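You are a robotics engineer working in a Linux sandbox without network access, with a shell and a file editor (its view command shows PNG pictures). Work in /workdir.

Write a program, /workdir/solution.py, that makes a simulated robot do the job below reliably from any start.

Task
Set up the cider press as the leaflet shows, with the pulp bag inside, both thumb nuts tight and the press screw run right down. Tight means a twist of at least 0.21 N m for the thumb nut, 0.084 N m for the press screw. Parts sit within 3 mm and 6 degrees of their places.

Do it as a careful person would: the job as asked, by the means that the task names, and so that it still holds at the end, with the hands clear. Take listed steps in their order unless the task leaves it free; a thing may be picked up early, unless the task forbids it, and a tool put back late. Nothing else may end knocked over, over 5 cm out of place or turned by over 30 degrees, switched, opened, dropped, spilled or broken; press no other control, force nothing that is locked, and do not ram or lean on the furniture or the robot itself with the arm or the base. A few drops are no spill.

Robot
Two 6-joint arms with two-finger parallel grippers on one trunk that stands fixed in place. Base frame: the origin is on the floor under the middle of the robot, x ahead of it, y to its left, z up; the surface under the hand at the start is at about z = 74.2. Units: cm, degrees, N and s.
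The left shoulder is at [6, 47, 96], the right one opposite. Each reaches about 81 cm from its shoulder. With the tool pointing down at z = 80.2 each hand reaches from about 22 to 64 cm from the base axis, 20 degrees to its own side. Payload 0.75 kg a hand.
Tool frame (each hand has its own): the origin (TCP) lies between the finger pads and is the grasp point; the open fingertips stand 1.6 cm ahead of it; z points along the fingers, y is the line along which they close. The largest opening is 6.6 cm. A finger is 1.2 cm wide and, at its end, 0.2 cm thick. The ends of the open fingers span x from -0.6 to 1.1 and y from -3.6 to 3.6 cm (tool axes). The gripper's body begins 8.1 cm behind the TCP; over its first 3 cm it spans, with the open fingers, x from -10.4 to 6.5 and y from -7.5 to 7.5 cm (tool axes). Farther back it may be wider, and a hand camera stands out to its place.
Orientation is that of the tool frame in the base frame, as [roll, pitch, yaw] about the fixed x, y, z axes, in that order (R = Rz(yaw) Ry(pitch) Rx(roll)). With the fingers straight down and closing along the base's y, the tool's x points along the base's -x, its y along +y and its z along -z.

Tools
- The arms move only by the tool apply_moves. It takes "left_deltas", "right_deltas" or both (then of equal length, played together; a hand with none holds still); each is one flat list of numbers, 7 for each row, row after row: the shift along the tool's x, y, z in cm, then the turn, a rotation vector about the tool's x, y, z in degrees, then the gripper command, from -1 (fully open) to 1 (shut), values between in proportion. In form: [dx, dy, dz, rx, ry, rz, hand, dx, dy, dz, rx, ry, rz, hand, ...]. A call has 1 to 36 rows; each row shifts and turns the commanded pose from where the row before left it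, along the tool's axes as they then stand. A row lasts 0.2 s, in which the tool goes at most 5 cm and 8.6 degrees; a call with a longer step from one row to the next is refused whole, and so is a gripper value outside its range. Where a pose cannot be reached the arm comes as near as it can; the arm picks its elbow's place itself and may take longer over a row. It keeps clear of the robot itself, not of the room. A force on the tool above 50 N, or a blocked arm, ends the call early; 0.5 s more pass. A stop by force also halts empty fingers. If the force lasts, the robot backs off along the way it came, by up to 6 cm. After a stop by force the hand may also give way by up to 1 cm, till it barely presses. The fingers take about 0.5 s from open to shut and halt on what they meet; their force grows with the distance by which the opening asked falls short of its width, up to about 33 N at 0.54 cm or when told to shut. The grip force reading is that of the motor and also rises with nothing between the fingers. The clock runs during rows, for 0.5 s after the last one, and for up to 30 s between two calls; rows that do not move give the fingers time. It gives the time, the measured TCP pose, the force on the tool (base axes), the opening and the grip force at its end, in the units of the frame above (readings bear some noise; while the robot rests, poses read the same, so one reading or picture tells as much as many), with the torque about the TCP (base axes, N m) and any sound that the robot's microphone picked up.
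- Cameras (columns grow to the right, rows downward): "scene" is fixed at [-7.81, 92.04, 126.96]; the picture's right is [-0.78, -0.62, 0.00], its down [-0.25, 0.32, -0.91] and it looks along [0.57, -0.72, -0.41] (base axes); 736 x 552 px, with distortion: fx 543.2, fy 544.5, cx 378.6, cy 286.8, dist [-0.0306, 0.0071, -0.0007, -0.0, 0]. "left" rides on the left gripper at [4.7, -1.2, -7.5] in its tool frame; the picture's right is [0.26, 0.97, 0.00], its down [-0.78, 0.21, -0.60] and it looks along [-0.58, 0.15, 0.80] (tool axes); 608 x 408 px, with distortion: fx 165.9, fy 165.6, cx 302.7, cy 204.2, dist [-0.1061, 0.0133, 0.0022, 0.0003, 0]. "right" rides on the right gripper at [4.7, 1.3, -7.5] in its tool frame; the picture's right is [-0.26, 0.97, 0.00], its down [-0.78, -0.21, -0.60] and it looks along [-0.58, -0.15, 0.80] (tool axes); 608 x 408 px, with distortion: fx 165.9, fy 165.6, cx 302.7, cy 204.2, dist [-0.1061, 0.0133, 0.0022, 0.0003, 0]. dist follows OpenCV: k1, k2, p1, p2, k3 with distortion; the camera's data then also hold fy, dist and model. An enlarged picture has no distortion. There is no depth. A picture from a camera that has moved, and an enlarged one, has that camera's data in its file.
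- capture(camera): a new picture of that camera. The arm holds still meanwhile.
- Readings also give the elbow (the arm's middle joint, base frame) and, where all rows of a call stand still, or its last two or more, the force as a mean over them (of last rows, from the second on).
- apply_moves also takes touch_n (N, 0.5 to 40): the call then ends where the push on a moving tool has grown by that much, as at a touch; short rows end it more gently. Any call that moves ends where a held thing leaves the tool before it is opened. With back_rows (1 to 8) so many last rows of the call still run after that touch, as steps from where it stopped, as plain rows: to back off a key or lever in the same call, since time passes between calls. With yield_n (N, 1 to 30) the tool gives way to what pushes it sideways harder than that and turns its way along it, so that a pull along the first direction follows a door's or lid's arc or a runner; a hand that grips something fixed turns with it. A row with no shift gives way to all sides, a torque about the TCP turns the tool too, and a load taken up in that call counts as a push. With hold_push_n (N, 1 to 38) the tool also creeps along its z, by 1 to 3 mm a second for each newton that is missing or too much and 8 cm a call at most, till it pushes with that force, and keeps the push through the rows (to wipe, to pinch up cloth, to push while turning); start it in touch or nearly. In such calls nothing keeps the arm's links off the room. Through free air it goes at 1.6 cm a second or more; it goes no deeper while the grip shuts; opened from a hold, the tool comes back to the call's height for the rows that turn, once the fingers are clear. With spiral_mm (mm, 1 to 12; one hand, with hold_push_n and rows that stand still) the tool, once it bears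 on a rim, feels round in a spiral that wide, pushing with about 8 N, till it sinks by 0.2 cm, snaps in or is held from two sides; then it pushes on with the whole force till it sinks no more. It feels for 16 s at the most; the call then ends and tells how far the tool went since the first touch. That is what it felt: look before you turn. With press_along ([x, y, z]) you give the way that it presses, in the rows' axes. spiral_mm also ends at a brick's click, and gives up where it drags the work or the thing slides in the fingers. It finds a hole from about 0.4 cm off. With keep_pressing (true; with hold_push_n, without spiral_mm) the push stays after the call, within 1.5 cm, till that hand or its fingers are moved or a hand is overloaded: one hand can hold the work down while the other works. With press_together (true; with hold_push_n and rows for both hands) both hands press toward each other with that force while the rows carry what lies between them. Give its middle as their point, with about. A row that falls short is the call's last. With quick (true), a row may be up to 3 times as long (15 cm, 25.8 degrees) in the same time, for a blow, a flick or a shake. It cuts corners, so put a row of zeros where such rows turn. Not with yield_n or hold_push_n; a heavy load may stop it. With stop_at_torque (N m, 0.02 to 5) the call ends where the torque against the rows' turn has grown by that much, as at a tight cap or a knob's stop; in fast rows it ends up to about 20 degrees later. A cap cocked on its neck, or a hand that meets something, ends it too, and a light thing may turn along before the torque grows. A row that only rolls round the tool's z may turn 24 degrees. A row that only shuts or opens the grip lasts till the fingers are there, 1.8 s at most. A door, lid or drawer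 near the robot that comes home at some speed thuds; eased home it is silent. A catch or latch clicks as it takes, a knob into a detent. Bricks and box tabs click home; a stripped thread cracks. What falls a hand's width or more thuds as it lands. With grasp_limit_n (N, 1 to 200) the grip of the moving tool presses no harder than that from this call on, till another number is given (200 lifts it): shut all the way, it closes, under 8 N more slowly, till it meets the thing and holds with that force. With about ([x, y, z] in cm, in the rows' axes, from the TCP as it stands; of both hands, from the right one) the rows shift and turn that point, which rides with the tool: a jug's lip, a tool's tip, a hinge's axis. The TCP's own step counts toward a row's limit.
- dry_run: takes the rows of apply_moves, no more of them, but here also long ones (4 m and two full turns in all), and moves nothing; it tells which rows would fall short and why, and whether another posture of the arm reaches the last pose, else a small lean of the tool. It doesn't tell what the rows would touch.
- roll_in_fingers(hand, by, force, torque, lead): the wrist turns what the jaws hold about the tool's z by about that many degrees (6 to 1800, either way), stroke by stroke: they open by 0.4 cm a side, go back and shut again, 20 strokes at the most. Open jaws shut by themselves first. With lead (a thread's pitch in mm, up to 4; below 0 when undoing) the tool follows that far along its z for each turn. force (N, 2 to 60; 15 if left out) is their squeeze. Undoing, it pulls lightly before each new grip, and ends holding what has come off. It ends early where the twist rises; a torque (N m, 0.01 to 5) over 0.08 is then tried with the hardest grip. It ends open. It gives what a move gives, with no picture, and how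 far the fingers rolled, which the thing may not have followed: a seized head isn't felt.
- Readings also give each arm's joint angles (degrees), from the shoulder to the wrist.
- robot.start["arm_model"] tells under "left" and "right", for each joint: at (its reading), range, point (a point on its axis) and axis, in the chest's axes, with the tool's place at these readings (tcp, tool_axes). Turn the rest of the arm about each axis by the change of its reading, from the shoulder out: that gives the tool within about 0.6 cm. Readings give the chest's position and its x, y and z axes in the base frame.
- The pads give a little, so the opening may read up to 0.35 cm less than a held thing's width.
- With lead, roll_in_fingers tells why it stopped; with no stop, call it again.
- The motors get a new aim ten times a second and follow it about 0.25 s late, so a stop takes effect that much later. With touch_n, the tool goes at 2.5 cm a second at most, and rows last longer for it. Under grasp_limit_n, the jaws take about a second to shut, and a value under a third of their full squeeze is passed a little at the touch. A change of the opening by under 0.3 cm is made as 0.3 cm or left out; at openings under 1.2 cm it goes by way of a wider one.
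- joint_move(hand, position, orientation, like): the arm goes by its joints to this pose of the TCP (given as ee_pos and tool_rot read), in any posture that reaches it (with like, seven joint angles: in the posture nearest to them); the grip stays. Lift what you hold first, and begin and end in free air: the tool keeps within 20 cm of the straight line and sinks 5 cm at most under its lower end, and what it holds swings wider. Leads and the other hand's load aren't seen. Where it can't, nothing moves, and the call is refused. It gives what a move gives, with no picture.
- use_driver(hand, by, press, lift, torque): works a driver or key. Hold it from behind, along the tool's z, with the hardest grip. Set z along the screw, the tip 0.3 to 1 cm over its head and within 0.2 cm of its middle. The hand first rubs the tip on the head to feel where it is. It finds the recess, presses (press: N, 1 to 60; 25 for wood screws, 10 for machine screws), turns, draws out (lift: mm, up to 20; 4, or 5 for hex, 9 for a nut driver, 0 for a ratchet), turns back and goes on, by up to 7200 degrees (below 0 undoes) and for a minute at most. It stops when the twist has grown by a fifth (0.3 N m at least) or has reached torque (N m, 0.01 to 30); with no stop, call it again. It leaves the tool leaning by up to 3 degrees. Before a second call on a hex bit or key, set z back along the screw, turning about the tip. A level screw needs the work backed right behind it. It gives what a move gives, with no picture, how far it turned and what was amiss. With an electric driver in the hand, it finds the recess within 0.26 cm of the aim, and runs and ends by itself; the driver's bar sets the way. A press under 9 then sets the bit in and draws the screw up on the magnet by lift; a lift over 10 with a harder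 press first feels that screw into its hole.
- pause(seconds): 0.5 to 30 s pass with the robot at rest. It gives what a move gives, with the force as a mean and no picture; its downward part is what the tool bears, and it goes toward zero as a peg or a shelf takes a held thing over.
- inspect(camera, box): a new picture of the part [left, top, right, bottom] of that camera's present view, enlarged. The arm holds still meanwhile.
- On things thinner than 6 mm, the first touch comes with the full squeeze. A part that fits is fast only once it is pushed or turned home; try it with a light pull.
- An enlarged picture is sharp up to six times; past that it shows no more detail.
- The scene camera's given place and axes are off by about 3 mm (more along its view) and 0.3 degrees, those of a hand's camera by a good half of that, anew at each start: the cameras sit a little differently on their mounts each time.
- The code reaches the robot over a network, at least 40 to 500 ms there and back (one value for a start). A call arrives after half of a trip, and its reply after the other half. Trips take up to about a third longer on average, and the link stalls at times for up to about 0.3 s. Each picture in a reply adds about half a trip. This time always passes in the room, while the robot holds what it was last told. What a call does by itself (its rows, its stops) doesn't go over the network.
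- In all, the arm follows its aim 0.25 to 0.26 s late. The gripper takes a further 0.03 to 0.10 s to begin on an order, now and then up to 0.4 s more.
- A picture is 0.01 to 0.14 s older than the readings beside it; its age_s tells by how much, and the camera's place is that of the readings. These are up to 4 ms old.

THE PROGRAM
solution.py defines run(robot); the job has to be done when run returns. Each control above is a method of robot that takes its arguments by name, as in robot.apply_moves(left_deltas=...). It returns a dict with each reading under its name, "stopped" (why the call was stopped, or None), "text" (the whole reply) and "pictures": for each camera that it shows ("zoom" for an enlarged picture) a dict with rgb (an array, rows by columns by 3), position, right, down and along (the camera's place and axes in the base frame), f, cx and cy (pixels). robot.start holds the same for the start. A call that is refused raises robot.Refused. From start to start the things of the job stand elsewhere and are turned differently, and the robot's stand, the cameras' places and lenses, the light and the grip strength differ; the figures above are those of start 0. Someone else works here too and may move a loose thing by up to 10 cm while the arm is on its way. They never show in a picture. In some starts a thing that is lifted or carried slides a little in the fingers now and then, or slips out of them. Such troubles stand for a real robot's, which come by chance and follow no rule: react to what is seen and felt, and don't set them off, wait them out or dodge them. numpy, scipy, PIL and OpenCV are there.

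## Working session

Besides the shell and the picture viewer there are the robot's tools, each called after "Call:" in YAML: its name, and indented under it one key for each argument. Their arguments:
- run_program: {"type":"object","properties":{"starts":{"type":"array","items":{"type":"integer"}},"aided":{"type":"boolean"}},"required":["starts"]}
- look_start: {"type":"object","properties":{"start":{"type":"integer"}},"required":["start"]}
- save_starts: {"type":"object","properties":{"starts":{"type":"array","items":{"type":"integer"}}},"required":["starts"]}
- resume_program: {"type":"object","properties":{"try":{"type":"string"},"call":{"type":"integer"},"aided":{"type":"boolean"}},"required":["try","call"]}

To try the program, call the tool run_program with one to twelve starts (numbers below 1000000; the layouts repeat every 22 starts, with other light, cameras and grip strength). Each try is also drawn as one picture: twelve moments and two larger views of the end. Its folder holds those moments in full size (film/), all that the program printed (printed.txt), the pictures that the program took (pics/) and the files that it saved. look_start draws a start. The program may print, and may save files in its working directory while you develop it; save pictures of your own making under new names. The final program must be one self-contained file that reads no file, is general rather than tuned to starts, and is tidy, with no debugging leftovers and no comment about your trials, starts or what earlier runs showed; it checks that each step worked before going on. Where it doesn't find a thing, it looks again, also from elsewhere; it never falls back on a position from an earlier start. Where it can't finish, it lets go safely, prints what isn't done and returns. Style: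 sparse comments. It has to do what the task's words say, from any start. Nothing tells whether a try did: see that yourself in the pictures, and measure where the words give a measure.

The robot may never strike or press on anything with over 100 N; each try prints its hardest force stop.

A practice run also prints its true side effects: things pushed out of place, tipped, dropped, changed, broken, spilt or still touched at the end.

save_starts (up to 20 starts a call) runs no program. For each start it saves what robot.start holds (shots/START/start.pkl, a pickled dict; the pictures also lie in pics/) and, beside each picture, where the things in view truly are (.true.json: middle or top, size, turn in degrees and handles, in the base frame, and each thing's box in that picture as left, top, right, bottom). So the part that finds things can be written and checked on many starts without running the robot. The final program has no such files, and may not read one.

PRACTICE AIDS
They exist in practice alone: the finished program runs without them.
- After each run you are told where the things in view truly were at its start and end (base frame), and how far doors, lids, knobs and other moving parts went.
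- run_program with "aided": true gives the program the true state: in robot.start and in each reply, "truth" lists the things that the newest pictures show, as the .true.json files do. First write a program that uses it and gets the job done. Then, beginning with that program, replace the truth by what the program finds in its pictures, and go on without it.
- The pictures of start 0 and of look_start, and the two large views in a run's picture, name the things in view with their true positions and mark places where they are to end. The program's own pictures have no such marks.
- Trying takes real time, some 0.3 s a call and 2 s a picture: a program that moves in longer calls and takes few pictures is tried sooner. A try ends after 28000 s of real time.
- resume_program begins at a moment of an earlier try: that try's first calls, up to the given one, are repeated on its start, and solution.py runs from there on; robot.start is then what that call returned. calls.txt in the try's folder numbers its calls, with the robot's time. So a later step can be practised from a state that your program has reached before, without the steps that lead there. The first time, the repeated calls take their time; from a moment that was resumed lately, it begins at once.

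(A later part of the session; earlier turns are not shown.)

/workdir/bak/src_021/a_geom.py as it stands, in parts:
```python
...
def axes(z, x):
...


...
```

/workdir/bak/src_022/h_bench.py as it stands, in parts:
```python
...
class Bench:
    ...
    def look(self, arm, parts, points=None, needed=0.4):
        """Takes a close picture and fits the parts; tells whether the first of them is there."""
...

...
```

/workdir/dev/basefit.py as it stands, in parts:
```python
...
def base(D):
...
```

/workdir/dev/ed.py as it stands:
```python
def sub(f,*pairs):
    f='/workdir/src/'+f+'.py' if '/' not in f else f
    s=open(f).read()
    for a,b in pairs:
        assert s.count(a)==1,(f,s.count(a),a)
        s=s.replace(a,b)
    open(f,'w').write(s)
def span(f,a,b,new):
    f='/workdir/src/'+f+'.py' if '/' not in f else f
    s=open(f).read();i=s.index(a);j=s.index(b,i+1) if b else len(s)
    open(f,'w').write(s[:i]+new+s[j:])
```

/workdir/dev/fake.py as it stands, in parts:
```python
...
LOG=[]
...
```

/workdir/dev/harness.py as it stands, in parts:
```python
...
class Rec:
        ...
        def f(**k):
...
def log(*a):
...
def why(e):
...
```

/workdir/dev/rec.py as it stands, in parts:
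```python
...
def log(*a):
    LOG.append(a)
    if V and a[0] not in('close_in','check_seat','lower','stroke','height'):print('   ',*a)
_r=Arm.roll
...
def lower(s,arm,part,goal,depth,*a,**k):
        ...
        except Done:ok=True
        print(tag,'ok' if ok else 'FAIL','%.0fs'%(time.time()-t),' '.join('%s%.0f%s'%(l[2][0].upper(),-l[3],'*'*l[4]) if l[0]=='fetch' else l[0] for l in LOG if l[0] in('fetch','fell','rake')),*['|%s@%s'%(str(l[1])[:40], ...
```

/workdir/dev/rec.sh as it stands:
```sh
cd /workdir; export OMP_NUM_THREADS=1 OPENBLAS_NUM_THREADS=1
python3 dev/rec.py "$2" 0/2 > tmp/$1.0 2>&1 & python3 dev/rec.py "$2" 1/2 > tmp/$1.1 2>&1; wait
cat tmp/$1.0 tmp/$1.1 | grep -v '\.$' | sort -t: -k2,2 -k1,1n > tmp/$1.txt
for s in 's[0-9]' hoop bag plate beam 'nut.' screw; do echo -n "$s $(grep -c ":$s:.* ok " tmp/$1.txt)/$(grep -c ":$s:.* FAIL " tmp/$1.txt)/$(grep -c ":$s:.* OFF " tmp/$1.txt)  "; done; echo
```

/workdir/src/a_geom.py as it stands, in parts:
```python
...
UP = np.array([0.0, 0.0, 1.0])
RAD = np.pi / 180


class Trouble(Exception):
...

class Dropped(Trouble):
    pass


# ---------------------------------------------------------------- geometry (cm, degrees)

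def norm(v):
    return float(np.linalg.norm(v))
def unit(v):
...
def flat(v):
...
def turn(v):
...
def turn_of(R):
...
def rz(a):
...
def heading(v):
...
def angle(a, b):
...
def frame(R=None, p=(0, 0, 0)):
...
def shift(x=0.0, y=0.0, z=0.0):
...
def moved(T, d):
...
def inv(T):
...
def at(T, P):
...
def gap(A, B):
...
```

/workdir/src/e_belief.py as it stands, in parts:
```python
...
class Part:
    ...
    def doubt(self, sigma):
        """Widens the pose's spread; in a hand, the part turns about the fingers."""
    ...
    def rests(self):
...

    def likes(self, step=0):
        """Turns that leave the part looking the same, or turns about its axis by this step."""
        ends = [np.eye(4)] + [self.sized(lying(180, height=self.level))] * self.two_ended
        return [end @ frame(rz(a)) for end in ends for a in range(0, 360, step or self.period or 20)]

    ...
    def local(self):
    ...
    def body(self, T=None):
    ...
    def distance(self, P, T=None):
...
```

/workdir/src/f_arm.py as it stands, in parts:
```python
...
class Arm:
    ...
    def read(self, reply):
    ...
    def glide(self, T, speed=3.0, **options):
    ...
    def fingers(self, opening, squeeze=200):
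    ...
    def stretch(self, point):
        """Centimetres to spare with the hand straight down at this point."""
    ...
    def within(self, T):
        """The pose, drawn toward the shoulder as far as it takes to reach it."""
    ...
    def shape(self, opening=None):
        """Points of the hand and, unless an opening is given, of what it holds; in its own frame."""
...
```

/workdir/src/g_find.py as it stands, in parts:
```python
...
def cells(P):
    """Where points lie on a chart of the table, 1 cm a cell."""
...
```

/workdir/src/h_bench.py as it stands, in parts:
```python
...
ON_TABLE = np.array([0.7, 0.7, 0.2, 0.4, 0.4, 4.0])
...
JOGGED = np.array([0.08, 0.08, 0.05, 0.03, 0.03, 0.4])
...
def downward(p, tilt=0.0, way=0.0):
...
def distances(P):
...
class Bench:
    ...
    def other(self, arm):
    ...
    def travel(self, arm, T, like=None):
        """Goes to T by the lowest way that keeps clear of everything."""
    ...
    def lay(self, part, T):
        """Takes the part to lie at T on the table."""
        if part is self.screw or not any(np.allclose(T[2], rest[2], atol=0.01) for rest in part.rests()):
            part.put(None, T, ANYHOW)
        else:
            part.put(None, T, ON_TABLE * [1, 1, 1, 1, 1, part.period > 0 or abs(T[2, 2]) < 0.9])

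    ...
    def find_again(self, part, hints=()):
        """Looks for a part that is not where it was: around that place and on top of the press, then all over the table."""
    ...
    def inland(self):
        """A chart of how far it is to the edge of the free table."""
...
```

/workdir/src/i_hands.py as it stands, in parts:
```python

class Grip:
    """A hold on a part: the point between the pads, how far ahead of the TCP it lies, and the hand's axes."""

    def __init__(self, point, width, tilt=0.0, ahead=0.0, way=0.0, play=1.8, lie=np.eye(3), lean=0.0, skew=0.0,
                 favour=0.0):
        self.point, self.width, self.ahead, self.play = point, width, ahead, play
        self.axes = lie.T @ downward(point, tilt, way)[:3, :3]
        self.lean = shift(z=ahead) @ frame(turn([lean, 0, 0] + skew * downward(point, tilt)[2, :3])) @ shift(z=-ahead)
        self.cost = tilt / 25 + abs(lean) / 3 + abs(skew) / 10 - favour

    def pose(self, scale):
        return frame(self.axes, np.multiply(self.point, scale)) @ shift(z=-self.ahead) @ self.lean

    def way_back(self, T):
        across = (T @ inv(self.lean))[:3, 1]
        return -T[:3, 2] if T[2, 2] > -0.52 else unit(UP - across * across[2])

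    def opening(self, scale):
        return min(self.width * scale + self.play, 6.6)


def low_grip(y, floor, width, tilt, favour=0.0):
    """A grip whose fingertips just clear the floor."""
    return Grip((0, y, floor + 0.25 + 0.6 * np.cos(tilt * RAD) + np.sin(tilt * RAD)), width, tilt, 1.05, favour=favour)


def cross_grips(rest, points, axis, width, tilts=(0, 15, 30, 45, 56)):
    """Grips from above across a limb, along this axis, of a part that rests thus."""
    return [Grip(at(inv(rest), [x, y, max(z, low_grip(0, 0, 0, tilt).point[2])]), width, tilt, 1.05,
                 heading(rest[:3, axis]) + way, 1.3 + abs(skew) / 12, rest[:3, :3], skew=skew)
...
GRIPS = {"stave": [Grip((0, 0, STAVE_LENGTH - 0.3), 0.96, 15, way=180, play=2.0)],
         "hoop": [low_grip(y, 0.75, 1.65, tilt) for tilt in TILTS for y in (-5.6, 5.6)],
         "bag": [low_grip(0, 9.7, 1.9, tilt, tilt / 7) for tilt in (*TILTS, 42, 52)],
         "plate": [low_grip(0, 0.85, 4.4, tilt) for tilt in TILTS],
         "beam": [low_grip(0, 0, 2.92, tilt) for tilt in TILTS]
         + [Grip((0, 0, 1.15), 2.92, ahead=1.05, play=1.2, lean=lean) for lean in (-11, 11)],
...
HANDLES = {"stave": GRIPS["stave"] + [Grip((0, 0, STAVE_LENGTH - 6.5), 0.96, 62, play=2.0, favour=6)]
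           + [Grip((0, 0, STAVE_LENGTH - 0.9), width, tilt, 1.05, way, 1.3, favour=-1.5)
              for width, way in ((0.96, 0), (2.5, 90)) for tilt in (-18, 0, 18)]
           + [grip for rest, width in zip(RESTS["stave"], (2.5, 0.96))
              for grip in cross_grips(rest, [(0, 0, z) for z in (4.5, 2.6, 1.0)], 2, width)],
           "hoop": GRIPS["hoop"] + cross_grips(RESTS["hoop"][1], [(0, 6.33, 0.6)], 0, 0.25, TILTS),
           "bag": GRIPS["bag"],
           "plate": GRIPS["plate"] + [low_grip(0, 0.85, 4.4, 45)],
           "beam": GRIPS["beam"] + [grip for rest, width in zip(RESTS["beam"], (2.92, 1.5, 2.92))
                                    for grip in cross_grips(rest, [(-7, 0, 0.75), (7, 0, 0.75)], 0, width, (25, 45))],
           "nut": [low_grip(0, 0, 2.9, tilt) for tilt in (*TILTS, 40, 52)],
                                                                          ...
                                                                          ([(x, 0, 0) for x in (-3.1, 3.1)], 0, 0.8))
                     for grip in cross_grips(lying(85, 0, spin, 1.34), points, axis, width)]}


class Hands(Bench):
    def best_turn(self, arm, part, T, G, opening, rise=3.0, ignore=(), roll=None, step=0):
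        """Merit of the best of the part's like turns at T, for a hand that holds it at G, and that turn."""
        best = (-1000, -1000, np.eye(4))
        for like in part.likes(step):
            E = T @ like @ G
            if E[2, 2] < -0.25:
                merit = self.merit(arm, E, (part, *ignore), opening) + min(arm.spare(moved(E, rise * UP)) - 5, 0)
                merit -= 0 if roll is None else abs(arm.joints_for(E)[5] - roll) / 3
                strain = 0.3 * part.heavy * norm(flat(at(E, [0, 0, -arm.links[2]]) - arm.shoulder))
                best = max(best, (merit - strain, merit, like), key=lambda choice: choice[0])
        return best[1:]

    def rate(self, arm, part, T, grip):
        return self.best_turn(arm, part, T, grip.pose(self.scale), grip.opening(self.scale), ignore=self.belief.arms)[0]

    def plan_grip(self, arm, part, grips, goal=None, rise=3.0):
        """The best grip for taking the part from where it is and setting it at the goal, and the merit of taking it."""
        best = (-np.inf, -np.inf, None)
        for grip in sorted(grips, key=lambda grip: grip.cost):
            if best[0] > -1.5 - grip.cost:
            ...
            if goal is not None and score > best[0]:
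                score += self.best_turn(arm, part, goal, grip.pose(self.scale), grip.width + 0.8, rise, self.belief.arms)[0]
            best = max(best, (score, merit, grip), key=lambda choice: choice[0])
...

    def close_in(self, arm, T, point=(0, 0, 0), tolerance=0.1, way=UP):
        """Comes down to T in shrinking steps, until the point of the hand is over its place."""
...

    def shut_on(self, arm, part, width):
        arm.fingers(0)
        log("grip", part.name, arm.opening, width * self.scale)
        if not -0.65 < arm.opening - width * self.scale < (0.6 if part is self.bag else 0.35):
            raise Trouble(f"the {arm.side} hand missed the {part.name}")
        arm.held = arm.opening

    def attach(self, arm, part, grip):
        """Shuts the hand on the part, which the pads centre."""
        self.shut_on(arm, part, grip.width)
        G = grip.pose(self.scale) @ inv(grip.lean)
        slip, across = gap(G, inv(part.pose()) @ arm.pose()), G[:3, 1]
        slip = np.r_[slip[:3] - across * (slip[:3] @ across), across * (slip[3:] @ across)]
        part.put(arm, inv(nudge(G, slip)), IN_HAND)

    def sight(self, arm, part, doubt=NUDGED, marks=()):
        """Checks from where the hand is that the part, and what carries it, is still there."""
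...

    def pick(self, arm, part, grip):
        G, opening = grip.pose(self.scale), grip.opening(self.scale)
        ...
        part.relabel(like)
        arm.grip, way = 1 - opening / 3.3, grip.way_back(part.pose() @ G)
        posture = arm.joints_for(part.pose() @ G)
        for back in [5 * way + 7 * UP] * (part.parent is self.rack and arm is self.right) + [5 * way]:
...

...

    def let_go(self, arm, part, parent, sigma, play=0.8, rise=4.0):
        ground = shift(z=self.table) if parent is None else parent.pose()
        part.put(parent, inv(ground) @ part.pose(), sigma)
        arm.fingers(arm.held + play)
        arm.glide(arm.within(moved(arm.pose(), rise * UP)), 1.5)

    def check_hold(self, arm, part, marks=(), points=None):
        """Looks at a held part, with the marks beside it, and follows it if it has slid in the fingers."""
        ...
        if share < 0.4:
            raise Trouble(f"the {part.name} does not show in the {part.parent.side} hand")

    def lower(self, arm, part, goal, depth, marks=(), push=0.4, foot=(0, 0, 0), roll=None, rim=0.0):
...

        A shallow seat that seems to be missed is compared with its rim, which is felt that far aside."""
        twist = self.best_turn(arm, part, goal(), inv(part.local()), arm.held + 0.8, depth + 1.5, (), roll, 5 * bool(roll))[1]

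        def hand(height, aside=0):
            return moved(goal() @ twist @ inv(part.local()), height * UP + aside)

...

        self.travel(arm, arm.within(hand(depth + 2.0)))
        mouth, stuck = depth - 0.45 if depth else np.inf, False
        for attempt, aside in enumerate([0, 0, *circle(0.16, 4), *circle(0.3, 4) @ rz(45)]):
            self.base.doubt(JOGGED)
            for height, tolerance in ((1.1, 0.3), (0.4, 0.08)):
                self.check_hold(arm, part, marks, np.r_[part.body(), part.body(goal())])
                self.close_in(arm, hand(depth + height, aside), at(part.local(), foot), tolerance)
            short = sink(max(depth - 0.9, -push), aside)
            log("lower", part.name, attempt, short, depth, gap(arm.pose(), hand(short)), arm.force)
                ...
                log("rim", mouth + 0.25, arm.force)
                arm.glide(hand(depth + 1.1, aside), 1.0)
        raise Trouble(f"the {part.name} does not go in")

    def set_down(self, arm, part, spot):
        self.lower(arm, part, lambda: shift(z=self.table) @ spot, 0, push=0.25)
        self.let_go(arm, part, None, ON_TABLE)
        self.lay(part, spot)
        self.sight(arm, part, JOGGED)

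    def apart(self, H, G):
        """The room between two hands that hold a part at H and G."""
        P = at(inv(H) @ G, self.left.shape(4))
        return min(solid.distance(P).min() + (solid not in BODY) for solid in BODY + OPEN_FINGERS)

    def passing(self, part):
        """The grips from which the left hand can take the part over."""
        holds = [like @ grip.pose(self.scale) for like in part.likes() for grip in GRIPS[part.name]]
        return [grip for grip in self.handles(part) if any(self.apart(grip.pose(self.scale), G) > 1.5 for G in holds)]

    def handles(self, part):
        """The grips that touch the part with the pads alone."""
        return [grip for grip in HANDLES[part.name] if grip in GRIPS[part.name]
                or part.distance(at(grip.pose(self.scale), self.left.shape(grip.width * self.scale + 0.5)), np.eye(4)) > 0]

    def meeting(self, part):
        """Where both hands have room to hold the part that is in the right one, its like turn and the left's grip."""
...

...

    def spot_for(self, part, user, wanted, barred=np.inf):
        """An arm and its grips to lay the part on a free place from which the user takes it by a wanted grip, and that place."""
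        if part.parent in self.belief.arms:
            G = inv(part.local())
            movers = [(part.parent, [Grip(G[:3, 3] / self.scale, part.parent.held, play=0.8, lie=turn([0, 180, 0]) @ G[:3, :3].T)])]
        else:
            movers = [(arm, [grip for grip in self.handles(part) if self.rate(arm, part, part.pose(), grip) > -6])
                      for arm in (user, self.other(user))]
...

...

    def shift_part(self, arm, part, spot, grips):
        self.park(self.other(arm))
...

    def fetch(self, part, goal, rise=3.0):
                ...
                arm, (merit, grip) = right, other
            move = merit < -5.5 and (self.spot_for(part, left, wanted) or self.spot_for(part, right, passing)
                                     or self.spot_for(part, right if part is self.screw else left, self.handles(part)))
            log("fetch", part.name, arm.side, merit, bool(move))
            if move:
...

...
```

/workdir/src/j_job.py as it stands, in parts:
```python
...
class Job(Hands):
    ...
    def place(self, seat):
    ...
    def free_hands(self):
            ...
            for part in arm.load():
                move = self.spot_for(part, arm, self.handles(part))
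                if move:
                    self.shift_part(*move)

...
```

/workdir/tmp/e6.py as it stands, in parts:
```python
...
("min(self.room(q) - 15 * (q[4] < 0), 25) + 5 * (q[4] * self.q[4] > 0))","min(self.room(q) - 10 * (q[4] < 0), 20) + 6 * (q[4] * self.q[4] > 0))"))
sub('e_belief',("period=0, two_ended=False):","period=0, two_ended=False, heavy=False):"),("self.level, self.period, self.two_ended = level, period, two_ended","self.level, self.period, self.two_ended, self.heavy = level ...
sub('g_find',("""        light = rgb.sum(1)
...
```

```bash
cd /workdir; nohup sh dev/rec.sh a1 '([2-9]|1[01]):.*' > tmp/a1.out 2>&1 &
cd /workdir; cat dev/dbg.py | head -40; ls runs/025_start51/film | head -20; ls runs/025_start53/*.pkl runs/025_start51/*.pkl | grep id_
```

```text
import sys,json,pickle,glob,os,time
sys.path.insert(0,'/workdir/dev')
from mont import mont
import numpy as np, cv2
np.set_printoptions(precision=2,suppress=True,linewidth=200)
def source(upto='zz'):
    return ''.join(open(f).read() for f in sorted(glob.glob('/workdir/src/*.py')) if os.path.basename(f)[0]<=upto)
def loadpic(path):
    p=json.load(open(path+'.json'));p['rgb']=cv2.imread(path+'.png')[:,:,::-1].copy();return p
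def overlay(view,traces,k=2,gamma=.75,good=None):
    im=cv2.resize(view.rgb[:,:,::-1],None,fx=k,fy=k,interpolation=cv2.INTER_CUBIC)
    im=(255*(im/255.)**gamma).astype(np.uint8)
    for tr in traces:
        if not len(tr):continue
        fine=.7+.025*view.f[0]/tr.far.mean()
        tr.search(int(2.5*fine)+2);d,w=tr.misses(tr.uv,fine)
        for uv,n,ww in zip(tr.uv,tr.normal,w):
            t=np.array([-n[1],n[0]]);a,b=((uv+s*t+.5)*k-.5 for s in(-.6,.6))
            cv2.line(im,tuple(np.round(a*16).astype(int)),tuple(np.round(b*16).astype(int)),(255,0,255) if ww>.2 else (255,200,0),1,cv2.LINE_AA,4)
    return im
00_0s.png
01_82s.png
02_173s.png
03_348s.png
04_662s.png
05_914s.png
06_1133s.png
07_1552s.png
08_2127s.png
09_2615s.png
10_3052s.png
11_3521s.png
runs/025_start51/id_0136_beam.pkl
runs/025_start51/id_0419_stave.pkl
runs/025_start51/id_0739_bag.pkl
runs/025_start51/id_0747_bag.pkl
runs/025_start51/id_0788_bag.pkl
runs/025_start51/id_0800_bag.pkl
runs/025_start51/id_0838_bag.pkl
runs/025_start51/id_0877_bag.pkl
runs/025_start51/id_0941_base.pkl
runs/025_start51/id_0949_bag.pkl
runs/025_start51/id_0988_bag.pkl
runs/025_start51/id_1030_bag.pkl
runs/025_start51/id_1085_bag.pkl
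runs/025_start51/id_1124_bag.pkl
runs/025_start51/id_1163_bag.pkl
runs/025_start51/id_1202_bag.pkl
runs/025_start51/id_1272_bag.pkl
runs/025_start51/id_1312_bag.pkl
runs/025_start51/id_1351_bag.pkl
runs/025_start51/id_1392_bag.pkl
runs/025_start51/id_1460_bag.pkl
runs/025_start51/id_1498_bag.pkl
runs/025_start51/id_1543_bag.pkl
runs/025_start51/id_1587_bag.pkl
runs/025_start51/id_1656_bag.pkl
runs/025_start51/id_1697_bag.pkl
runs/025_start51/id_1740_bag.pkl
runs/025_start51/id_1783_bag.pkl
runs/025_start53/id_0260_stave.pkl
runs/025_start53/id_0478_stave.pkl
runs/025_start53/id_0565_stave.pkl
runs/025_start53/id_0815_plate.pkl
runs/025_start53/id_1085_screw.pkl
```

```bash
cd /workdir; sleep 560; cat tmp/a1.out; wc -l tmp/a1.[01]
```

```text
  438 tmp/a1.0
  445 tmp/a1.1
  883 total
```

```bash
cd /workdir; sleep 120; cat tmp/a1.out; grep -v ' ok ' tmp/a1.txt | grep -v ':s[0-9]:\|:bag:' | sed 's/no hand can get at the [a-z]*@[a-z_>]*/NOHAND/g' | cut -c1-150; grep -v ' ok ' tmp/a1.txt | grep  ':s[0-9]:\|:bag:' | sed 's/no hand can get at the [a-z]*@[a-z_>]*/NOHAND/g' | grep -v 'NOHAND |NOHAND' | cut -c1-190
```

```text
grep: tmp/a1.txt: No such file or directory
grep: tmp/a1.txt: No such file or directory
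```

```bash
cd /workdir; cp -r src bak/src_026a; python3 - <<'E'
import sys; sys.path.insert(0,'dev')
from ed import *
sub('a_geom',('class Dropped(Trouble):\n    pass\n','class Dropped(Trouble):\n    pass\n\n\nclass Unseen(Trouble):\n    pass\n'),
 ('RAD = np.pi / 180\n','RAD = np.pi / 180\nRANDOM = np.random.default_rng(0)\n'))
sub('e_belief',('    def likes(self','''    def resting(self, T):
        return any(np.allclose(T[2], rest[2], atol=0.01) for rest in self.rests())

    def likes(self'''))
sub('h_bench',("not any(np.allclose(T[2], rest[2], atol=0.01) for rest in part.rests())","not part.resting(T)"))
span('i_hands','class Grip:','def low_grip','''class Grip:
    """A hold on a part: the point between the pads, how far ahead of the TCP it lies, and the hand's axes.

    The hand may come with a lean and a skew, which the part takes on about the pivot as the pads shut."""

    def __init__(self, point, width, tilt=0.0, ahead=0.0, way=0.0, play=1.8, lie=np.eye(3), lean=0.0, skew=0.0,
                 favour=0.0, pivot=(0, 0, 0)):
        self.point, self.width, self.ahead, self.play = point, width, ahead, play
        self.axes, pivot = lie.T @ downward(point, tilt, way)[:3, :3], shift(*pivot) @ shift(z=ahead)
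        self.lean = pivot @ frame(turn([lean, 0, 0] + skew * downward(point, tilt)[2, :3])) @ inv(pivot)
        self.cost = tilt / 25 + abs(lean) / 3 + abs(skew) / 10 - favour
        self.cant = norm(turn_of(self.lean[:3, :3]))

    def hold(self, scale):
        return frame(self.axes, np.multiply(self.point, scale)) @ shift(z=-self.ahead)

    def pose(self, scale):
        return self.hold(scale) @ self.lean

    def opening(self, scale):
        return min(self.width * scale + self.play, 6.6)


def way_back(T):
    """The way in which a hand at T best comes off what is between its pads."""
    return -T[:3, 2] if T[2, 2] > -0.52 else unit(UP - T[:3, 1] * T[2, 1])


''')
sub('i_hands',
('''[low_grip(0, 0.85, 4.4, 45)],
''','''[low_grip(0, 0.85, 4.4, 45)]
           + [Grip((-3.3, 0, 0.39), 0.77, 90, 1.05, 0, 6, turn([90 * k, 0, 0]), 24 * k, pivot=(0, -2.4 * k, 4.3)) for k in (-1, 1)],
'''),
('''points, axis, width)]}
''','''points, axis, width)]}
# Where the pads can meet on each part: the middle and half sizes of a box, the turn of their line from y, and the width.
PINCHES = {"stave": [((0, 0, 3), (1, 0, 2.7), (0, 0, 0), 0.96), ((0, 0, 3), (0, 0.45, 2.7), (0, 0, 90), 2.5)],
           "hoop": [((0, 5.6, 1.6), 0, (0, 0, 0), 1.65), ((0, 6.33, 0.4), 0, (0, 0, 0), 0.25), ((6, 0, 0.93), 0, (90, 0, 0), 1.86)],
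           "bag": [((0, 0, 10.7), (0.2, 0, 0.4), (0, 0, 0), 1.9)],
           "plate": [((0, 0, 2), (0.3, 0, 0.6), (0, 0, 0), 4.4), ((3.3, 0, 0.39), (0.6, 0, 0), (90, 0, 0), 0.77)],
           "beam": [((6.5, 0, 0.75), (5, 0, 0.6), (0, 0, 0), 2.92), ((7, 0, 0.75), (4.5, 1.1, 0), (90, 0, 0), 1.5)],
           "nut": [((0, 0, 0.68), (0.2, 0, 0.65), (0, 0, 0), 2.9), ((0, 0, 0.68), (1.1, 0, 0), (90, 0, 0), 1.35)],
           "screw": [pinch for a in range(0, 180, 15) for pinch in (((0, 0, -5.7), (0, 0, 3.3), (0, 0, a), 1.22),
                                                                    ((3.1, 0, 0), (0.7, 0, 0), (a, 0, 0), 0.8))]}


def pinch_grip(pinch, u):
    """The grip at a pinch that is given by seven numbers between -1 and 1."""
    middle, half, lie, width = pinch
    tilt, lean, skew = 200 * u[3], 28 * u[4] ** 3, 28 * u[5] ** 3
    grip = Grip(middle + half * u[:3], width, tilt, 1.05, 180 * (u[6] > 0), 1.1 + np.hypot(lean, skew) / 14, turn(lie), lean, skew)
    grip.cost = (grip.cant / 15) ** 2
    return grip
'''),
("score += self.best_turn(arm, part, goal, grip.pose(self.scale)","score += self.best_turn(arm, part, goal, grip.hold(self.scale)"),
("def shut_on(self, arm, part, width):","def shut_on(self, arm, part, width, cant=0):"),
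("(0.6 if part is self.bag else 0.35):","(0.6 if part is self.bag else 0.35) + cant / 30:"),
("arm.held = arm.opening\n","arm.held = min(arm.opening, width * self.scale)\n"),
('''        self.shut_on(arm, part, grip.width)
        G = grip.pose(self.scale) @ inv(grip.lean)
        slip, across = gap(G, inv(part.pose()) @ arm.pose()), G[:3, 1]
''','''        self.shut_on(arm, part, grip.width, grip.cant)
        G = grip.hold(self.scale)
        slip, across = gap(G, inv(part.pose()) @ arm.pose() @ inv(grip.lean)), G[:3, 1]
'''),
("        arm.grip, way = 1 - opening / 3.3, grip.way_back(part.pose() @ G)\n","        arm.grip, way = 1 - opening / 3.3, self.approach(part.pose(), grip)\n"),
('''    def pick(self''','''    def approach(self, T, grip):
        E = T @ grip.pose(self.scale)
        return way_back(E if E[2, 2] > -0.52 else T @ grip.hold(self.scale))

    def pick(self'''),
("moved(arm.pose(), rise * UP)), 1.5)","moved(arm.pose(), 4 * way_back(arm.pose()))), 1.5)"),
("sigma, play=0.8, rise=4.0):","sigma):"),("arm.fingers(arm.held + play)","arm.fingers(arm.opening + 0.8)"),
('raise Trouble(f"the {part.name} does not show in','raise Unseen(f"the {part.name} does not show in'),
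('''        twist = self.best_turn(arm, part, goal(), inv(part.local()), arm.held + 0.8, depth + 1.5, (), roll, 5 * bool(roll))[1]

''',''),
('''        self.travel(arm, arm.within(hand(depth + 2.0)))
''','''        def look(doubt):
            self.base.doubt(doubt * JOGGED)
            self.check_hold(arm, part, marks, np.r_[part.body(), part.body(goal())])

        for _ in range(3):
            hold = inv(part.local())
            merit, twist = self.best_turn(arm, part, goal(), hold, arm.held + 0.8, depth + 1.5, self.belief.arms, roll, 5 * bool(roll))
            log("goal", part.name, merit)
            if merit < -14:
                raise Trouble(f"the {part.name} sits badly in the {arm.side} hand")
            self.travel(arm, arm.within(hand(depth + 2.0)))
            look(1)
            if norm(gap(hold, inv(part.local()))[3:]) < 8:
                break
'''),
('''            self.base.doubt(JOGGED)
            for height, tolerance in ((1.1, 0.3), (0.4, 0.08)):
                self.check_hold(arm, part, marks, np.r_[part.body(), part.body(goal())])
                self.close_in(arm, hand(depth + height, aside), at(part.local(), foot), tolerance)
''','''            self.close_in(arm, hand(depth + 1.1, aside), at(part.local(), foot), 0.3)
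            look(0)
            self.close_in(arm, hand(depth + 0.4, aside), at(part.local(), foot), 0.08)
'''),
('''                arm.glide(hand(depth + 1.1, aside), 1.0)
''','''                arm.glide(hand(depth + 1.1, aside), 1.0)
            look(1)
'''),
("any(self.apart(grip.pose(self.scale), G)","any(self.apart(grip.hold(self.scale), G)"),
)
span('i_hands','    def set_down(','    def apart(','''    def set_down(self, arm, part, spot):
        """Lays the part on the table; by touch, if it does not show in the hand."""
        goal, sure = moved(spot, self.table * UP), part.resting(spot)
        try:
            self.check_hold(arm, part)
            self.lower(arm, part, lambda: goal, 0, push=0.25)
        except Unseen:
            G, sure = inv(part.local()), False
            T = goal @ self.best_turn(arm, part, goal, G, arm.opening + 0.8)[1] @ G
            self.travel(arm, arm.within(moved(T, 9 * UP)))
            arm.glide(T, 0.5, free=False, touch_n=15)
        self.let_go(arm, part, None, ON_TABLE)
        self.lay(part, spot)
        part.known = sure
        if sure:
            self.sight(arm, part, JOGGED)
        else:
            self.find_again(part)

''')
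span('i_hands','    def handles(','    def meeting(','''    def fits(self, part, grip):
        """Whether the grip touches the part with the pads alone."""
        return part.distance(at(grip.pose(self.scale), self.left.shape(grip.opening(self.scale) - 0.8)), np.eye(4)) > 0

    def handles(self, part):
        return [grip for grip in HANDLES[part.name] if grip in GRIPS[part.name] or self.fits(part, grip)]

    def usable(self, arm, part):
        return [grip for grip in self.handles(part) if self.rate(arm, part, part.pose(), grip) > -6]

    def improvised(self, arm, part):
        """Grips for a part that lies awkwardly: the best of many random ones, and of small changes to those."""
        pinches, found = PINCHES[part.name], []
        draws = [(pinches[k % len(pinches)], RANDOM.uniform(-1, 1, 7)) for k in range(3000 // len(part.likes()) + 150)]
        for spread in (0.25, 0.15, 0.1, 0):
            for pinch, u in draws:
                grip = pinch_grip(pinch, u)
                if self.fits(part, grip):
                    found.append((self.rate(arm, part, part.pose(), grip) - grip.cost, grip, pinch, u))
            found = sorted((choice for choice in found if choice[0] > -100), key=lambda choice: -choice[0])
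            draws = [(pinch, np.clip(RANDOM.normal(u, spread * np.r_[2, 2, 2, 0.3, 1, 1, 0]), -1, 1)) for _, _, pinch, u in found[:8] * 10]
        log("improvised", arm.side, [round(float(f[0]), 1) for f in found[:5]], len(found))
        return [grip for score, grip, _, _ in found if score > max(min(found[0][0] - 2, -6), -14)]

''')
span('i_hands','    def spot_for(','    def shift_part(','''    def places(self, part, lie, user, reach, barred):
        """Turns and shifts that take the part, lying thus, to free places within this much of the user's reach."""
        others = np.concatenate([p.body() for p in self.belief.known if p is not part])
        room = np.minimum(np.minimum(distances(others) - 2.2, barred - 2.5), self.inland() - 2) - 2 * (not part.resting(lie))
        grid, away, choices, found = np.mgrid[24:70, -55:65, 0:1].reshape(3, -1).T, distances(part.body()), [], []
        spare = np.array([user.stretch(p + (self.table + 3) * UP) for p in grid])
        for a in range(0, 360, 360 if lie[2, 2] ** 2 > 0.999 and not part.period else 30):
            T = frame(rz(heading(part.pose()[:3, 0]) + a))
            T = moved(T, -flat(part.body(T @ lie).mean(0)))
            under = cells(grid[:, None] + part.body(T @ lie))
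            least = room[under].min(1)
            cost = away[under].max(1) - 3 * np.minimum(least, 2.5) - 1.2 * np.minimum(spare, 4)
            good = (least >= 0) & (spare > 1 - reach) & (spare < 30)
            choices += [(c, a % 180 if lie[2, 2] > 0.999 else a, p, T) for c, p in zip(cost[good], grid[good])]
        for _, a, p, T in sorted(choices, key=lambda choice: choice[0]):
            if len(found) < 40 and all(a != b or norm(p - q) > 2.5 + len(found) // 20 * 4 for b, q in found):
                found.append((a, p))
                yield moved(T, p)

    def steepest(self, part, rest, grip):
        """The pose of the hand, as near to straight down as can be, that has this grip on the resting part."""
        return min((rest @ like @ grip.hold(self.scale) for like in part.likes()), key=lambda E: E[2, 2])

    def ways_down(self, part, rest, movers, most):
        """Poses from which the part comes to this rest, with who can hold it so: the rest itself, then tipped ones."""
        yield rest, {arm: [grip for grip in grips if self.steepest(part, rest, grip)[2, 2] < -0.34] for arm, grips in movers.items()}
        ways = []
        for arm, grips in movers.items():
            for grip, tilt in product(grips, (63, 50)):
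                E = self.steepest(part, rest, grip)
                tip = max(angle(E[:3, 2], -UP) - tilt, 0)
                R = frame(turn(tip * unit(np.cross(UP, E[:3, 2]))))
                low = part.body(R @ rest)[:, 2].min()
                drop = max(low - at(R @ E, arm.shape(grip.width * self.scale + 0.8))[:, 2].min() + 0.1, 0)
                if 0 < tip + 15 * drop < most:
                    ways.append((tip + 15 * drop + 5 * grip.cant / 15, (arm, tilt), moved(R @ rest, (drop - low) * UP), {arm: [grip]}))
        ways.sort(key=lambda way: way[0])
        for k, (_, kind, lie, able) in enumerate(ways):
            if all(kind != way[1] for way in ways[:k]):
                yield lie, able

    def spot_for(self, part, user, wanted, barred=np.inf, movers=None, most=0):
        """An arm and its grips to lay the part on a free place from which the user takes it by a wanted grip, and that place."""
        movers = movers or {arm: self.usable(arm, part) for arm in (user, self.other(user))}
        for rest in part.rests():
            takes = [grip for grip in wanted if (self.steepest(part, rest, grip) @ grip.lean)[2, 2] < -0.4]
            for lie, able in self.ways_down(part, rest, movers, most) if takes else ():
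                reach = max(angle(self.steepest(part, rest, grip)[:3, 2], -UP) for grip in takes) / 4
                for T in self.places(part, lie, user, reach, barred) if any(able.values()) else ():
                    goal = moved(T, self.table * UP)
                    for arm, grips in able.items():
                        if (any(self.best_turn(arm, part, goal @ lie, grip.hold(self.scale), grip.width + 0.8, ignore=self.belief.arms)[0] > -4.5 for grip in grips)
                                and any(self.rate(user, part, goal @ rest, grip) > -4.5 for grip in takes)):
                            return arm, part, T @ lie, grips
        return None

    def better_spot(self, part, movers):
        """A move that brings the part nearer to the left hand's grip on it, or at least into the open."""
        aims = [(self.left, GRIPS[part.name], 45), (self.right, self.passing(part), 45)]
        aims += [(arm, self.handles(part), most) for most in (45, 100) for arm in self.belief.arms[::-1 if part is self.screw else 1]]
        for user, wanted, most in aims if any(movers.values()) else ():
            move = self.spot_for(part, user, wanted, movers=movers, most=most)
            if move:
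                return move
        return None

''')
sub('i_hands',('''            move = merit < -5.5 and (self.spot_for(part, left, wanted) or self.spot_for(part, right, passing)
                                     or self.spot_for(part, right if part is self.screw else left, self.handles(part)))
''','''            move = merit < -5.5 and (self.better_spot(part, {a: self.usable(a, part) for a in (left, right)})
                                     or self.better_spot(part, {a: self.improvised(a, part) for a in (left, right)}))
'''))
sub('j_job',('''                move = self.spot_for(part, arm, self.handles(part))
''','''                G = inv(part.local())
                grip = Grip(G[:3, 3] / self.scale, arm.held, lie=turn([0, 180, 0]) @ G[:3, :3].T)
                move = self.better_spot(part, {arm: [grip]})
'''))
E
cat tmp/a1.out; grep -v ' ok ' tmp/a1.txt | grep -v ':s[0-9]:\|:bag:' | sed 's/no hand can get at the [a-z]*@[a-z_>]*/NOHAND/g' | cut -c1-150; grep -v ' ok ' tmp/a1.txt | grep  ':s[0-9]:\|:bag:' | sed 's/no hand can get at the [a-z]*@[a-z_>]*/NOHAND/g' | grep -v 'NOHAND |NOHAND' | cut -c1-190
```

```text
s[0-9] 266/32/2  hoop 99/1/0  bag 93/7/0  plate 93/7/0  beam 93/7/0  nut. 96/4/0  screw 93/5/2  
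2:beam:9 r14/z0.3/180 FAIL 3s R113 R113 |NOHAND |NOHAND
5:beam:6 r23/z0.0/34 FAIL 2s L6* |no clear way for the left arm@lower>lower>travel |no clear way for the left arm@free_hands>park>travel
9:beam:2 r15/z0.0/90 FAIL 18s R137* R137* R137* R137* R137* R137* R137* R137* R137* R137* R137* R137* |NOHAND |NOHAND
9:beam:4 r22/z0.2/180 FAIL 24s R51* R137* R137* R137* R137* R137* R137* R137* R137* R137* R137* R137* |NOHAND |NOHAND
9:beam:7 r24/z0.0/175 FAIL 24s R137* R137* R137* R137* R137* R137* R137* R137* R137* R137* R137* R137* |NOHAND |NOHAND
11:beam:0 r10/z0.0/135 FAIL 6s R38* R137* |no clear way for the left arm@lower>lower>travel |no clear way for the left arm@lower>lower>travel
11:beam:2 r15/z0.0/90 FAIL 3s R137* R137* |no clear way for the left arm@shift_part>pick>travel |no clear way for the left arm@lower>lower>travel
2:hoop:1 r17/z0.3/68 FAIL 5s L13 L13 |NOHAND |NOHAND
8:nut0:4 r4/z14.1/148 FAIL 4s L26 L26 |NOHAND |NOHAND
8:nut0:5 r4/z14.0/90 FAIL 3s R24 R24 |NOHAND |NOHAND
10:nut0:8 r4/z14.1/24 FAIL 4s L22 L22 |NOHAND |NOHAND
10:nut0:9 r4/z14.1/27 FAIL 4s L25 L25 |NOHAND |NOHAND
2:plate:6 r15/z0.1/180 FAIL 3s L1000 L1000 |NOHAND |NOHAND
3:plate:1 r14/z0.1/169 FAIL 3s L1000 L1000 |NOHAND |NOHAND
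7:plate:7 r13/z0.1/161 FAIL 2s L1000 L1000 |NOHAND |NOHAND
8:plate:7 r19/z0.2/180 FAIL 4s L1000 L1000 |NOHAND |NOHAND
9:plate:5 r20/z0.2/180 FAIL 2s L1000 L1000 |NOHAND |NOHAND
10:plate:5 r13/z0.2/161 FAIL 2s L1000 L1000 |NOHAND |NOHAND
11:plate:2 r13/z0.1/162 FAIL 3s L1000 L1000 |NOHAND |NOHAND
3:screw:8 r10/z0.0/77 FAIL 4s R14 R14 |NOHAND |NOHAND
4:screw:0 r14/z0.1/80 FAIL 8s R30* R131* |no clear way for the left arm@lower>lower>travel |no clear way for the left arm@lower>lower>travel
4:screw:3 r13/z0.1/95 FAIL 8s R14 R14 |NOHAND |NOHAND
4:screw:8 r17/z0.2/85 FAIL 7s R13 R13 |NOHAND |NOHAND
5:screw:1 r15/z0.1/85 FAIL 8s R14 R14 |NOHAND |NOHAND
5:screw:9 r17/z0.1/85 OFF [18.42  9.5  74.69]
10:screw:1 r18/z0.1/85 OFF [22.56 13.33 74.49]
3:s0:3 r60/z0.0/108 OFF [ 30.63 -51.61  77.02]
4:s7:9 r16/z0.0/90 OFF [20.13 15.88 75.06]
```

```bash
cd /workdir; export OMP_NUM_THREADS=1 OPENBLAS_NUM_THREADS=1; cat tmp/a0.txt tmp/a1.txt | grep FAIL | cut -d' ' -f1 > tmp/fails0; wc -l tmp/fails0; (time python3 dev/rec.py '1:plate:3|0:bag:6|0:s3:3' -v > tmp/o1.txt 2>&1 & python3 dev/rec.py '9:beam:2|0:nut0:8|4:screw:0' -v > tmp/o2.txt 2>&1; wait); cut -c1-200 tmp/o1.txt tmp/o2.txt | head -90
```

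```text
77 tmp/fails0
    improvised left [] 0
    improvised right [] 0
    fetch bag left -137.5040410304941 False
    MISHAP no hand can get at the bag
no hand can get at the bag.
    improvised left [] 0
    improvised right [] 0
    fetch bag left -137.5040410304941 False
    MISHAP no hand can get at the bag
no hand can get at the bag.
0:bag:6 r20/z0.1/90 FAIL 3s L138 L138 |no hand can get at the bag@persist>mount>fetch |no hand can get at the bag@persist>mount>fetch
    improvised left [-2.5, -2.6, -2.6, -2.6, -2.7] 796
    improvised right [-3.3, -3.4, -3.4, -3.5, -3.8] 295
    fetch stave right -15.580187913151539 True
    grip stave 0.7281222511393193 0.9281222511393192
    goal stave -2.211852924235565
    seated stave -0.24974074418828707 [ 0. -0.  0. -0.  0. -0.] [0 0 0]
    fetch stave left -1.0238061223068258 False
    grip stave 0.7281222511393193 0.9281222511393192
    goal stave -1.633243139426267
    seated stave -0.4000175932121124 [ 0.  0.  0.  0. -0. -0.] [0 0 0]
0:s3:3 r1/z2.3/107 ok 13s R16* L1
    fetch plate right -137.67795737322436 True
    grip plate 0.5322330738051182 0.7322330738051183
    goal plate -1.5399638769377462
    seated plate -0.2497880416739946 [0.   0.01 0.   0.   0.   0.02] [0 0 0]
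    fell 4.00455336570039e-06
    fetch plate left -0.6078646921812223 False
    grip plate 3.984188993172104 4.184188993172104
    goal plate -11.018974643755248
    seated plate 8.964569161662439e-06 [ 0.  0.  0.  0. -0.  0.] [0 0 0]
1:plate:3 r20/z0.2/180 ok 4s R138* fell L1
    improvised left [-6.4, -6.4, -6.4, -6.5, -6.5] 372
    improvised right [] 0
    fetch nut left -21.141826255393205 True
    tight way -0.3917528617289128
    grip nut 2.603702633650027 2.803702633650027
    goal nut -1.6358384287988055
    seated nut -0.24985954021255452 [-0.01 -0.03  0.    0.   -0.   -0.03] [0 0 0]
    fetch nut left -1.9709349685521023 False
    grip nut 2.603702633650027 2.803702633650027
    goal nut -2.1155365583227606
    seated nut -0.3001330928098014 [ 0.    0.    0.    0.   -0.   -0.06] [0 0 0]
0:nut0:8 r11/z0.1/180 ok 44s L21* L2
    fetch screw right -29.961063392247166 True
    grip screw 0.640740474807503 0.8407404748075029
    goal screw -2.135943911084279
    tight way -0.4404267797408843
    seated screw -0.2499465626089119 [-0. -0.  0. -0.  0.  0.] [0 0 0]
    fetch screw right -3.2419451302144284 False
    grip screw 0.640740474807503 0.8407404748075029
    grip screw 2.6164805906051347 2.816480590605135
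    goal screw -1.0906870768517334
    seated screw -0.3000000916754999 [-0. -0.  0. -0.  0. -0.] [0 0 0]
4:screw:0 r14/z0.1/80 ok 6s R30* R3
    fetch beam right -120.15461588429616 True
    grip beam 1.2505346186630046 1.4505346186630046
    goal beam -2.1264972258855512
    seated beam -0.24987625052804674 [0.01 0.02 0.   0.   0.   0.02] [0 0 0]
    fell 2.4774151603363134e-05
    fetch beam left -2.0835743594948886 False
    grip beam 2.6237073909973154 2.8237073909973156
    goal beam -1.4706506457840822
    seated beam -0.3999990600315755 [ 0.    0.    0.   -0.    0.    0.04] [0 0 0]
9:beam:2 r15/z0.0/90 ok 3s R120* fell L2
real	0m19.943s
user	0m19.547s
sys	0m0.263s
```

```bash
cd /workdir; export OMP_NUM_THREADS=1 OPENBLAS_NUM_THREADS=1; python3 - <<'E'
import sys; sys.path.insert(0,'dev')
from ed import *
sub('i_hands',('''        best = (-1000, -1000, np.eye(4))
''','''        best = (-1000, -1000, np.eye(4))
        ignore = [part, *ignore] + [self.bag] * (part is self.plate and self.bag.parent is self.base)
'''),("self.merit(arm, E, (part, *ignore), opening)","self.merit(arm, E, ignore, opening)"))
E
sed -i 's/^tight//' dev/rec.py; timeout 570 sh dev/rec.sh b0 tmp/fails0; cat tmp/b0.[01] | grep -v '\.$' | sed 's/no hand can get at the [a-z]*@[a-z_>]*/NOHAND/g' | cut -c1-170 | sort -t: -k2,2
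```

```text
0:bag:5 r12/z0.0/111 ok 8s L138* fell L0
0:bag:6 r20/z0.1/90 FAIL 3s L138 L138 |NOHAND |NOHAND
0:bag:7 r15/z0.5/98 ok 8s L127* L1
0:bag:9 r15/z0.0/90 FAIL 3s L138 L138 |NOHAND |NOHAND
10:bag:2 r23/z0.1/90 FAIL 3s L138 L138 |NOHAND |NOHAND
4:bag:1 r28/z0.1/90 FAIL 2s L138 L138 |NOHAND |NOHAND
4:bag:5 r48/z0.1/90 FAIL 3s L138 L138 |NOHAND |NOHAND
5:bag:9 r15/z0.0/116 ok 11s L138* L138* L0 |no clear way for the left arm@shift_part>pick>travel
6:bag:1 r15/z0.2/101 ok 6s L137* L0
7:bag:5 r30/z0.1/90 FAIL 3s L137 L137 |NOHAND |NOHAND
9:bag:3 r21/z0.0/97 FAIL 2s L137 L137 |NOHAND |NOHAND
11:beam:0 r10/z0.0/135 ok 6s R38* fell R3 |no clear way for the left arm@lower>lower>travel
11:beam:2 r15/z0.0/90 ok 5s R137* R137* fell L2 |no clear way for the left arm@shift_part>pick>travel
2:beam:9 r14/z0.3/180 ok 6s R94* fell R3
5:beam:6 r23/z0.0/34 FAIL 2s L6* |no clear way for the left arm@lower>lower>travel |no clear way for the left arm@free_hands>park>travel
9:beam:2 r15/z0.0/90 ok 3s R120* fell L2
9:beam:4 r22/z0.2/180 ok 5s R51* R3
9:beam:7 r24/z0.0/175 ok 3s R137* R2
2:hoop:1 r17/z0.3/68 ok 18s L13* L1
0:nut0:8 r11/z0.1/180 ok 43s L21* L2
10:nut0:8 r4/z14.1/24 ok 48s L22* L1
10:nut0:9 r4/z14.1/27 ok 47s L25* L1
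8:nut0:4 r4/z14.1/148 ok 47s L26* L1
8:nut0:5 r4/z14.0/90 ok 38s R24* fell L1
10:plate:5 r13/z0.2/161 ok 31s R137* R137* fell L0 |no clear way for the left arm@shift_part>pick>travel
11:plate:2 r13/z0.1/162 ok 4s R137* fell L1
1:plate:3 r20/z0.2/180 ok 4s R138* fell L1
2:plate:6 r15/z0.1/180 ok 4s R137* fell L0
3:plate:1 r14/z0.1/169 FAIL 49s R26* R26* |no clear way for the left arm@shift_part>pick>travel |no clear way for the left arm@shift_part>pick>travel
7:plate:7 r13/z0.1/161 ok 4s R24* fell L0
8:plate:7 r19/z0.2/180 ok 19s R137* fell L0
9:plate:5 r20/z0.2/180 ok 4s R137* fell L1
0:s0:3 r34/z0.9/90 FAIL 19s R22 R22 |NOHAND |NOHAND
0:s0:4 r30/z0.9/90 ok 20s R19 R19* L1 |NOHAND
3:s0:2 r49/z1.1/90 FAIL 18s R21* R21 |no clear way for the right arm@shift_part>pick>travel |NOHAND
3:s0:4 r56/z0.0/104 ok 2s R1
7:s0:9 r42/z0.9/90 FAIL 16s R21 R21 |NOHAND |NOHAND
2:s2:0 r13/z0.0/90 ok 10s R28* fell L1
2:s2:1 r47/z0.9/90 FAIL 17s R21 R21 |NOHAND |NOHAND
5:s2:9 r54/z0.0/102 ok 7s R22* L1
9:s2:5 r11/z0.0/90 ok 15s R15* L2
0:s3:0 r3/z2.4/10 ok 12s L14* L1
0:s3:3 r1/z2.3/107 ok 12s R16* L1
3:s3:6 r4/z2.4/69 FAIL 33s R14* R14* |no clear way for the right arm@shift_part>pick>travel |no clear way for the left arm@shift_part>pick>travel
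11:s4:9 r10/z0.0/90 ok 15s R14* L1 |no clear way for the left arm@lower>lower>travel
1:s4:2 r29/z1.1/31 ok 12s R12* L1
1:s4:4 r27/z1.0/90 ok 14s R17* L1
4:s4:5 r56/z0.0/90 ok 9s R20* L0
4:s4:8 r54/z0.0/106 ok 15s R17* fell R2
4:s4:9 r11/z0.0/90 FAIL 22s R16* R16* |the right hand cannot get at the stave@fetch>shift_part>pick |the right hand cannot get at the stave@fetch>shift_part>pick
7:s4:6 r40/z0.0/90 FAIL 18s R18 R19 |NOHAND |NOHAND
2:s5:2 r12/z0.0/116 ok 15s L27* fell R137* L0
3:s6:3 r3/z2.5/24 ok 17s R18* L2
6:s6:1 r1/z4.5/91 ok 14s R14* L1
6:s6:4 r10/z0.0/90 FAIL 20s R29* R29* |the left hand cannot get at the stave@fetch>shift_part>pick |the left hand cannot get at the stave@fetch>shift_part>pick
9:s6:1 r1/z4.5/91 ok 3s R21* L1
9:s6:3 r14/z0.0/90 ok 19s R29* L2
10:s7:5 r10/z0.0/57 ok 16s R12* L1
1:s8:2 r1/z2.5/104 ok 13s R12* L0
1:s8:4 r2/z2.2/107 ok 15s R9* L0
5:s8:3 r43/z0.0/90 FAIL 15s R13* R13* |the right hand cannot get at the stave@fetch>shift_part>pick |the right hand cannot get at the stave@fetch>shift_part>pick
2:s9:8 r1/z4.7/59 ok 14s R24* L1
6:s9:2 r4/z2.5/42 ok 18s R20* L0
6:s9:6 r1/z4.6/90 ok 26s R17 R17* L0 |NOHAND
6:s9:7 r0/z4.6/61 ok 17s R13* L2
6:s9:9 r4/z2.7/45 ok 15s R20* L0
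9:s9:2 r14/z0.0/111 ok 16s R14* L2
9:s9:7 r14/z0.0/113 ok 18s R13* fell R137* L1
3:screw:8 r10/z0.0/77 ok 17s R14* R138* R2 |no clear way for the left arm@lower>lower>travel
4:screw:0 r14/z0.1/80 ok 5s R30* R3
4:screw:3 r13/z0.1/95 ok 19s R14* R1
4:screw:8 r17/z0.2/85 ok 15s R13* R2
5:screw:1 r15/z0.1/85 ok 13s R14* R2
```

```bash
cd /workdir; export OMP_NUM_THREADS=1 OPENBLAS_NUM_THREADS=1; sed -i "s/\[-3:\])) for l in LOG/[-3:]))+' '+why(l[1]) for l in LOG/" dev/rec.py; python3 - <<'E'
s=open('/workdir/dev/rec.py').read()
s=s.replace("    LOG.append(a)\n","    LOG.append(a+((why(a[1]),) if a[0]=='MISHAP' else ()))\n").replace("+' '+why(l[1])","+' '+l[2]")
open('/workdir/dev/rec.py','w').write(s)
E
grep 'no clear' tmp/b0.txt | cut -d' ' -f1 > tmp/f1; timeout 570 sh dev/rec.sh b1 tmp/f1; cat tmp/b1.txt | sed 's/no clear way for the//g; s/  */ /g; s/\. / /g' | cut -c1-560
```

```text
s[0-9] 0/0/0  hoop 0/0/0  bag 0/0/0  plate 0/0/0  beam 0/0/0  nut. 0/0/0  screw 0/0/0  grep: tmp/b0.txt: No such file or directory
```

```bash
cd /workdir; export OMP_NUM_THREADS=1 OPENBLAS_NUM_THREADS=1; pkill -f dev/rec.py; cat tmp/b0.[01] | grep ':.*no clear' | cut -d' ' -f1 > tmp/f1; timeout 570 sh dev/rec.sh b1 tmp/f1; cat tmp/b1.txt | sed 's/no clear way for the//g; s/  */ /g; s/\. / /g' | cut -c1-560
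```

```text
s[0-9] 2/1/0  hoop 0/0/0  bag 1/0/0  plate 1/1/0  beam 2/1/0  nut. 0/0/0  screw 1/0/0  
5:bag:9 r15/z0.0/116 ok 9s L138* fell L0
5:beam:6 r23/z0.0/34 FAIL 2s L6* | left arm@lower>lower>travel best -0.8; start [32 39 80.] nut 2.2/2.1 room 25 [ 13 15 149 -76 40 -150.]; end [35 53 78.] nut 5.4/2.5 room 21 [ 27 18 136 -45 33 125.] | left arm@free_hands>park>travel best -0.8; start [31 41 88.] hoop 8.0/2.2 room 31 [ 18 -5 147 -54 51 -176.]; end [ 26 35 108.] base 8.7/8.5 room 35 [-32 -24 111 2 91 -36.]
11:beam:0 r10/z0.0/135 ok 6s R38* fell R3 | left arm@lower>lower>travel best -0.8; start [47 26 81.] base 0.5/0.5 room 22 [ -7 48 83 -53 82 -172.]; end [48 -7 84.] hoop 2.9/2.5 room 16 [-44 54 59 -53 34 -17.]
11:beam:2 r15/z0.0/90 ok 5s R137* R137* fell L2 | left arm@shift_part>pick>travel best -0.8; start [ 39 14 103.] base 8.5/8.5 room 51 [-45 13 80 -1 75 3.]; end [35 31 81.] beam 2.5/2.5 room 19 [-29 10 155 -3 -31 2.]
3:plate:1 r14/z0.1/169 FAIL 51s R26* R26* | left arm@shift_part>pick>travel best -0.8; start [34 9 93.] bag 2.0/2.0 room 19 [ -66 10 119 79 31 -104.]; end [41 24 80.] plate 1.2/1.2 room -3 [-29 71 37 -10 129 90.] | left arm@shift_part>pick>travel best -0.8; start [ 26 6 110.] base 14.1/10.2 room 35 [-73 13 66 22 91 -17.]; end [42 23 80.] plate 1.8/1.8 room -2 [-27 72 36 -18 128 76.]
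10:plate:5 r13/z0.2/161 ok 20s R137* fell R137* fell L1
3:s0:2 r49/z1.1/90 FAIL 18s R21 R21* |no hand can get at the stave@fit_stave>mount>fetch | right arm@shift_part>pick>travel best -0.8; start [ 26 -35 109.] stave 19.6/7.6 room 32 [ 30 -26 109 2 94 29.]; end [ 33 -44 84.] stave -0.3/-0.3 room 3 [-15 -3 154 87 27 172.]
3:s3:6 r4/z2.4/69 ok 33s R14* R14* L1 | left arm@shift_part>pick>travel best -0.8; start [40 6 93.] stave 2.3/2.3 room 35 [-45 35 63 -14 79 84.]; end [29 3 87.] base -0.5/-0.5 room 22 [ -65 48 53 8 96 -101.]
11:s4:9 r10/z0.0/90 ok 13s R14* L1
3:screw:8 r10/z0.0/77 ok 17s R14* R138* R2 | left arm@lower>lower>travel best -0.8; start [49 14 80.] base 1.1/1.1 room 5 [-37 65 32 1 97 -37.]; end [52 13 79.] beam 3.4/2.5 room 4 [-29 66 32 -19 90 117.]
```

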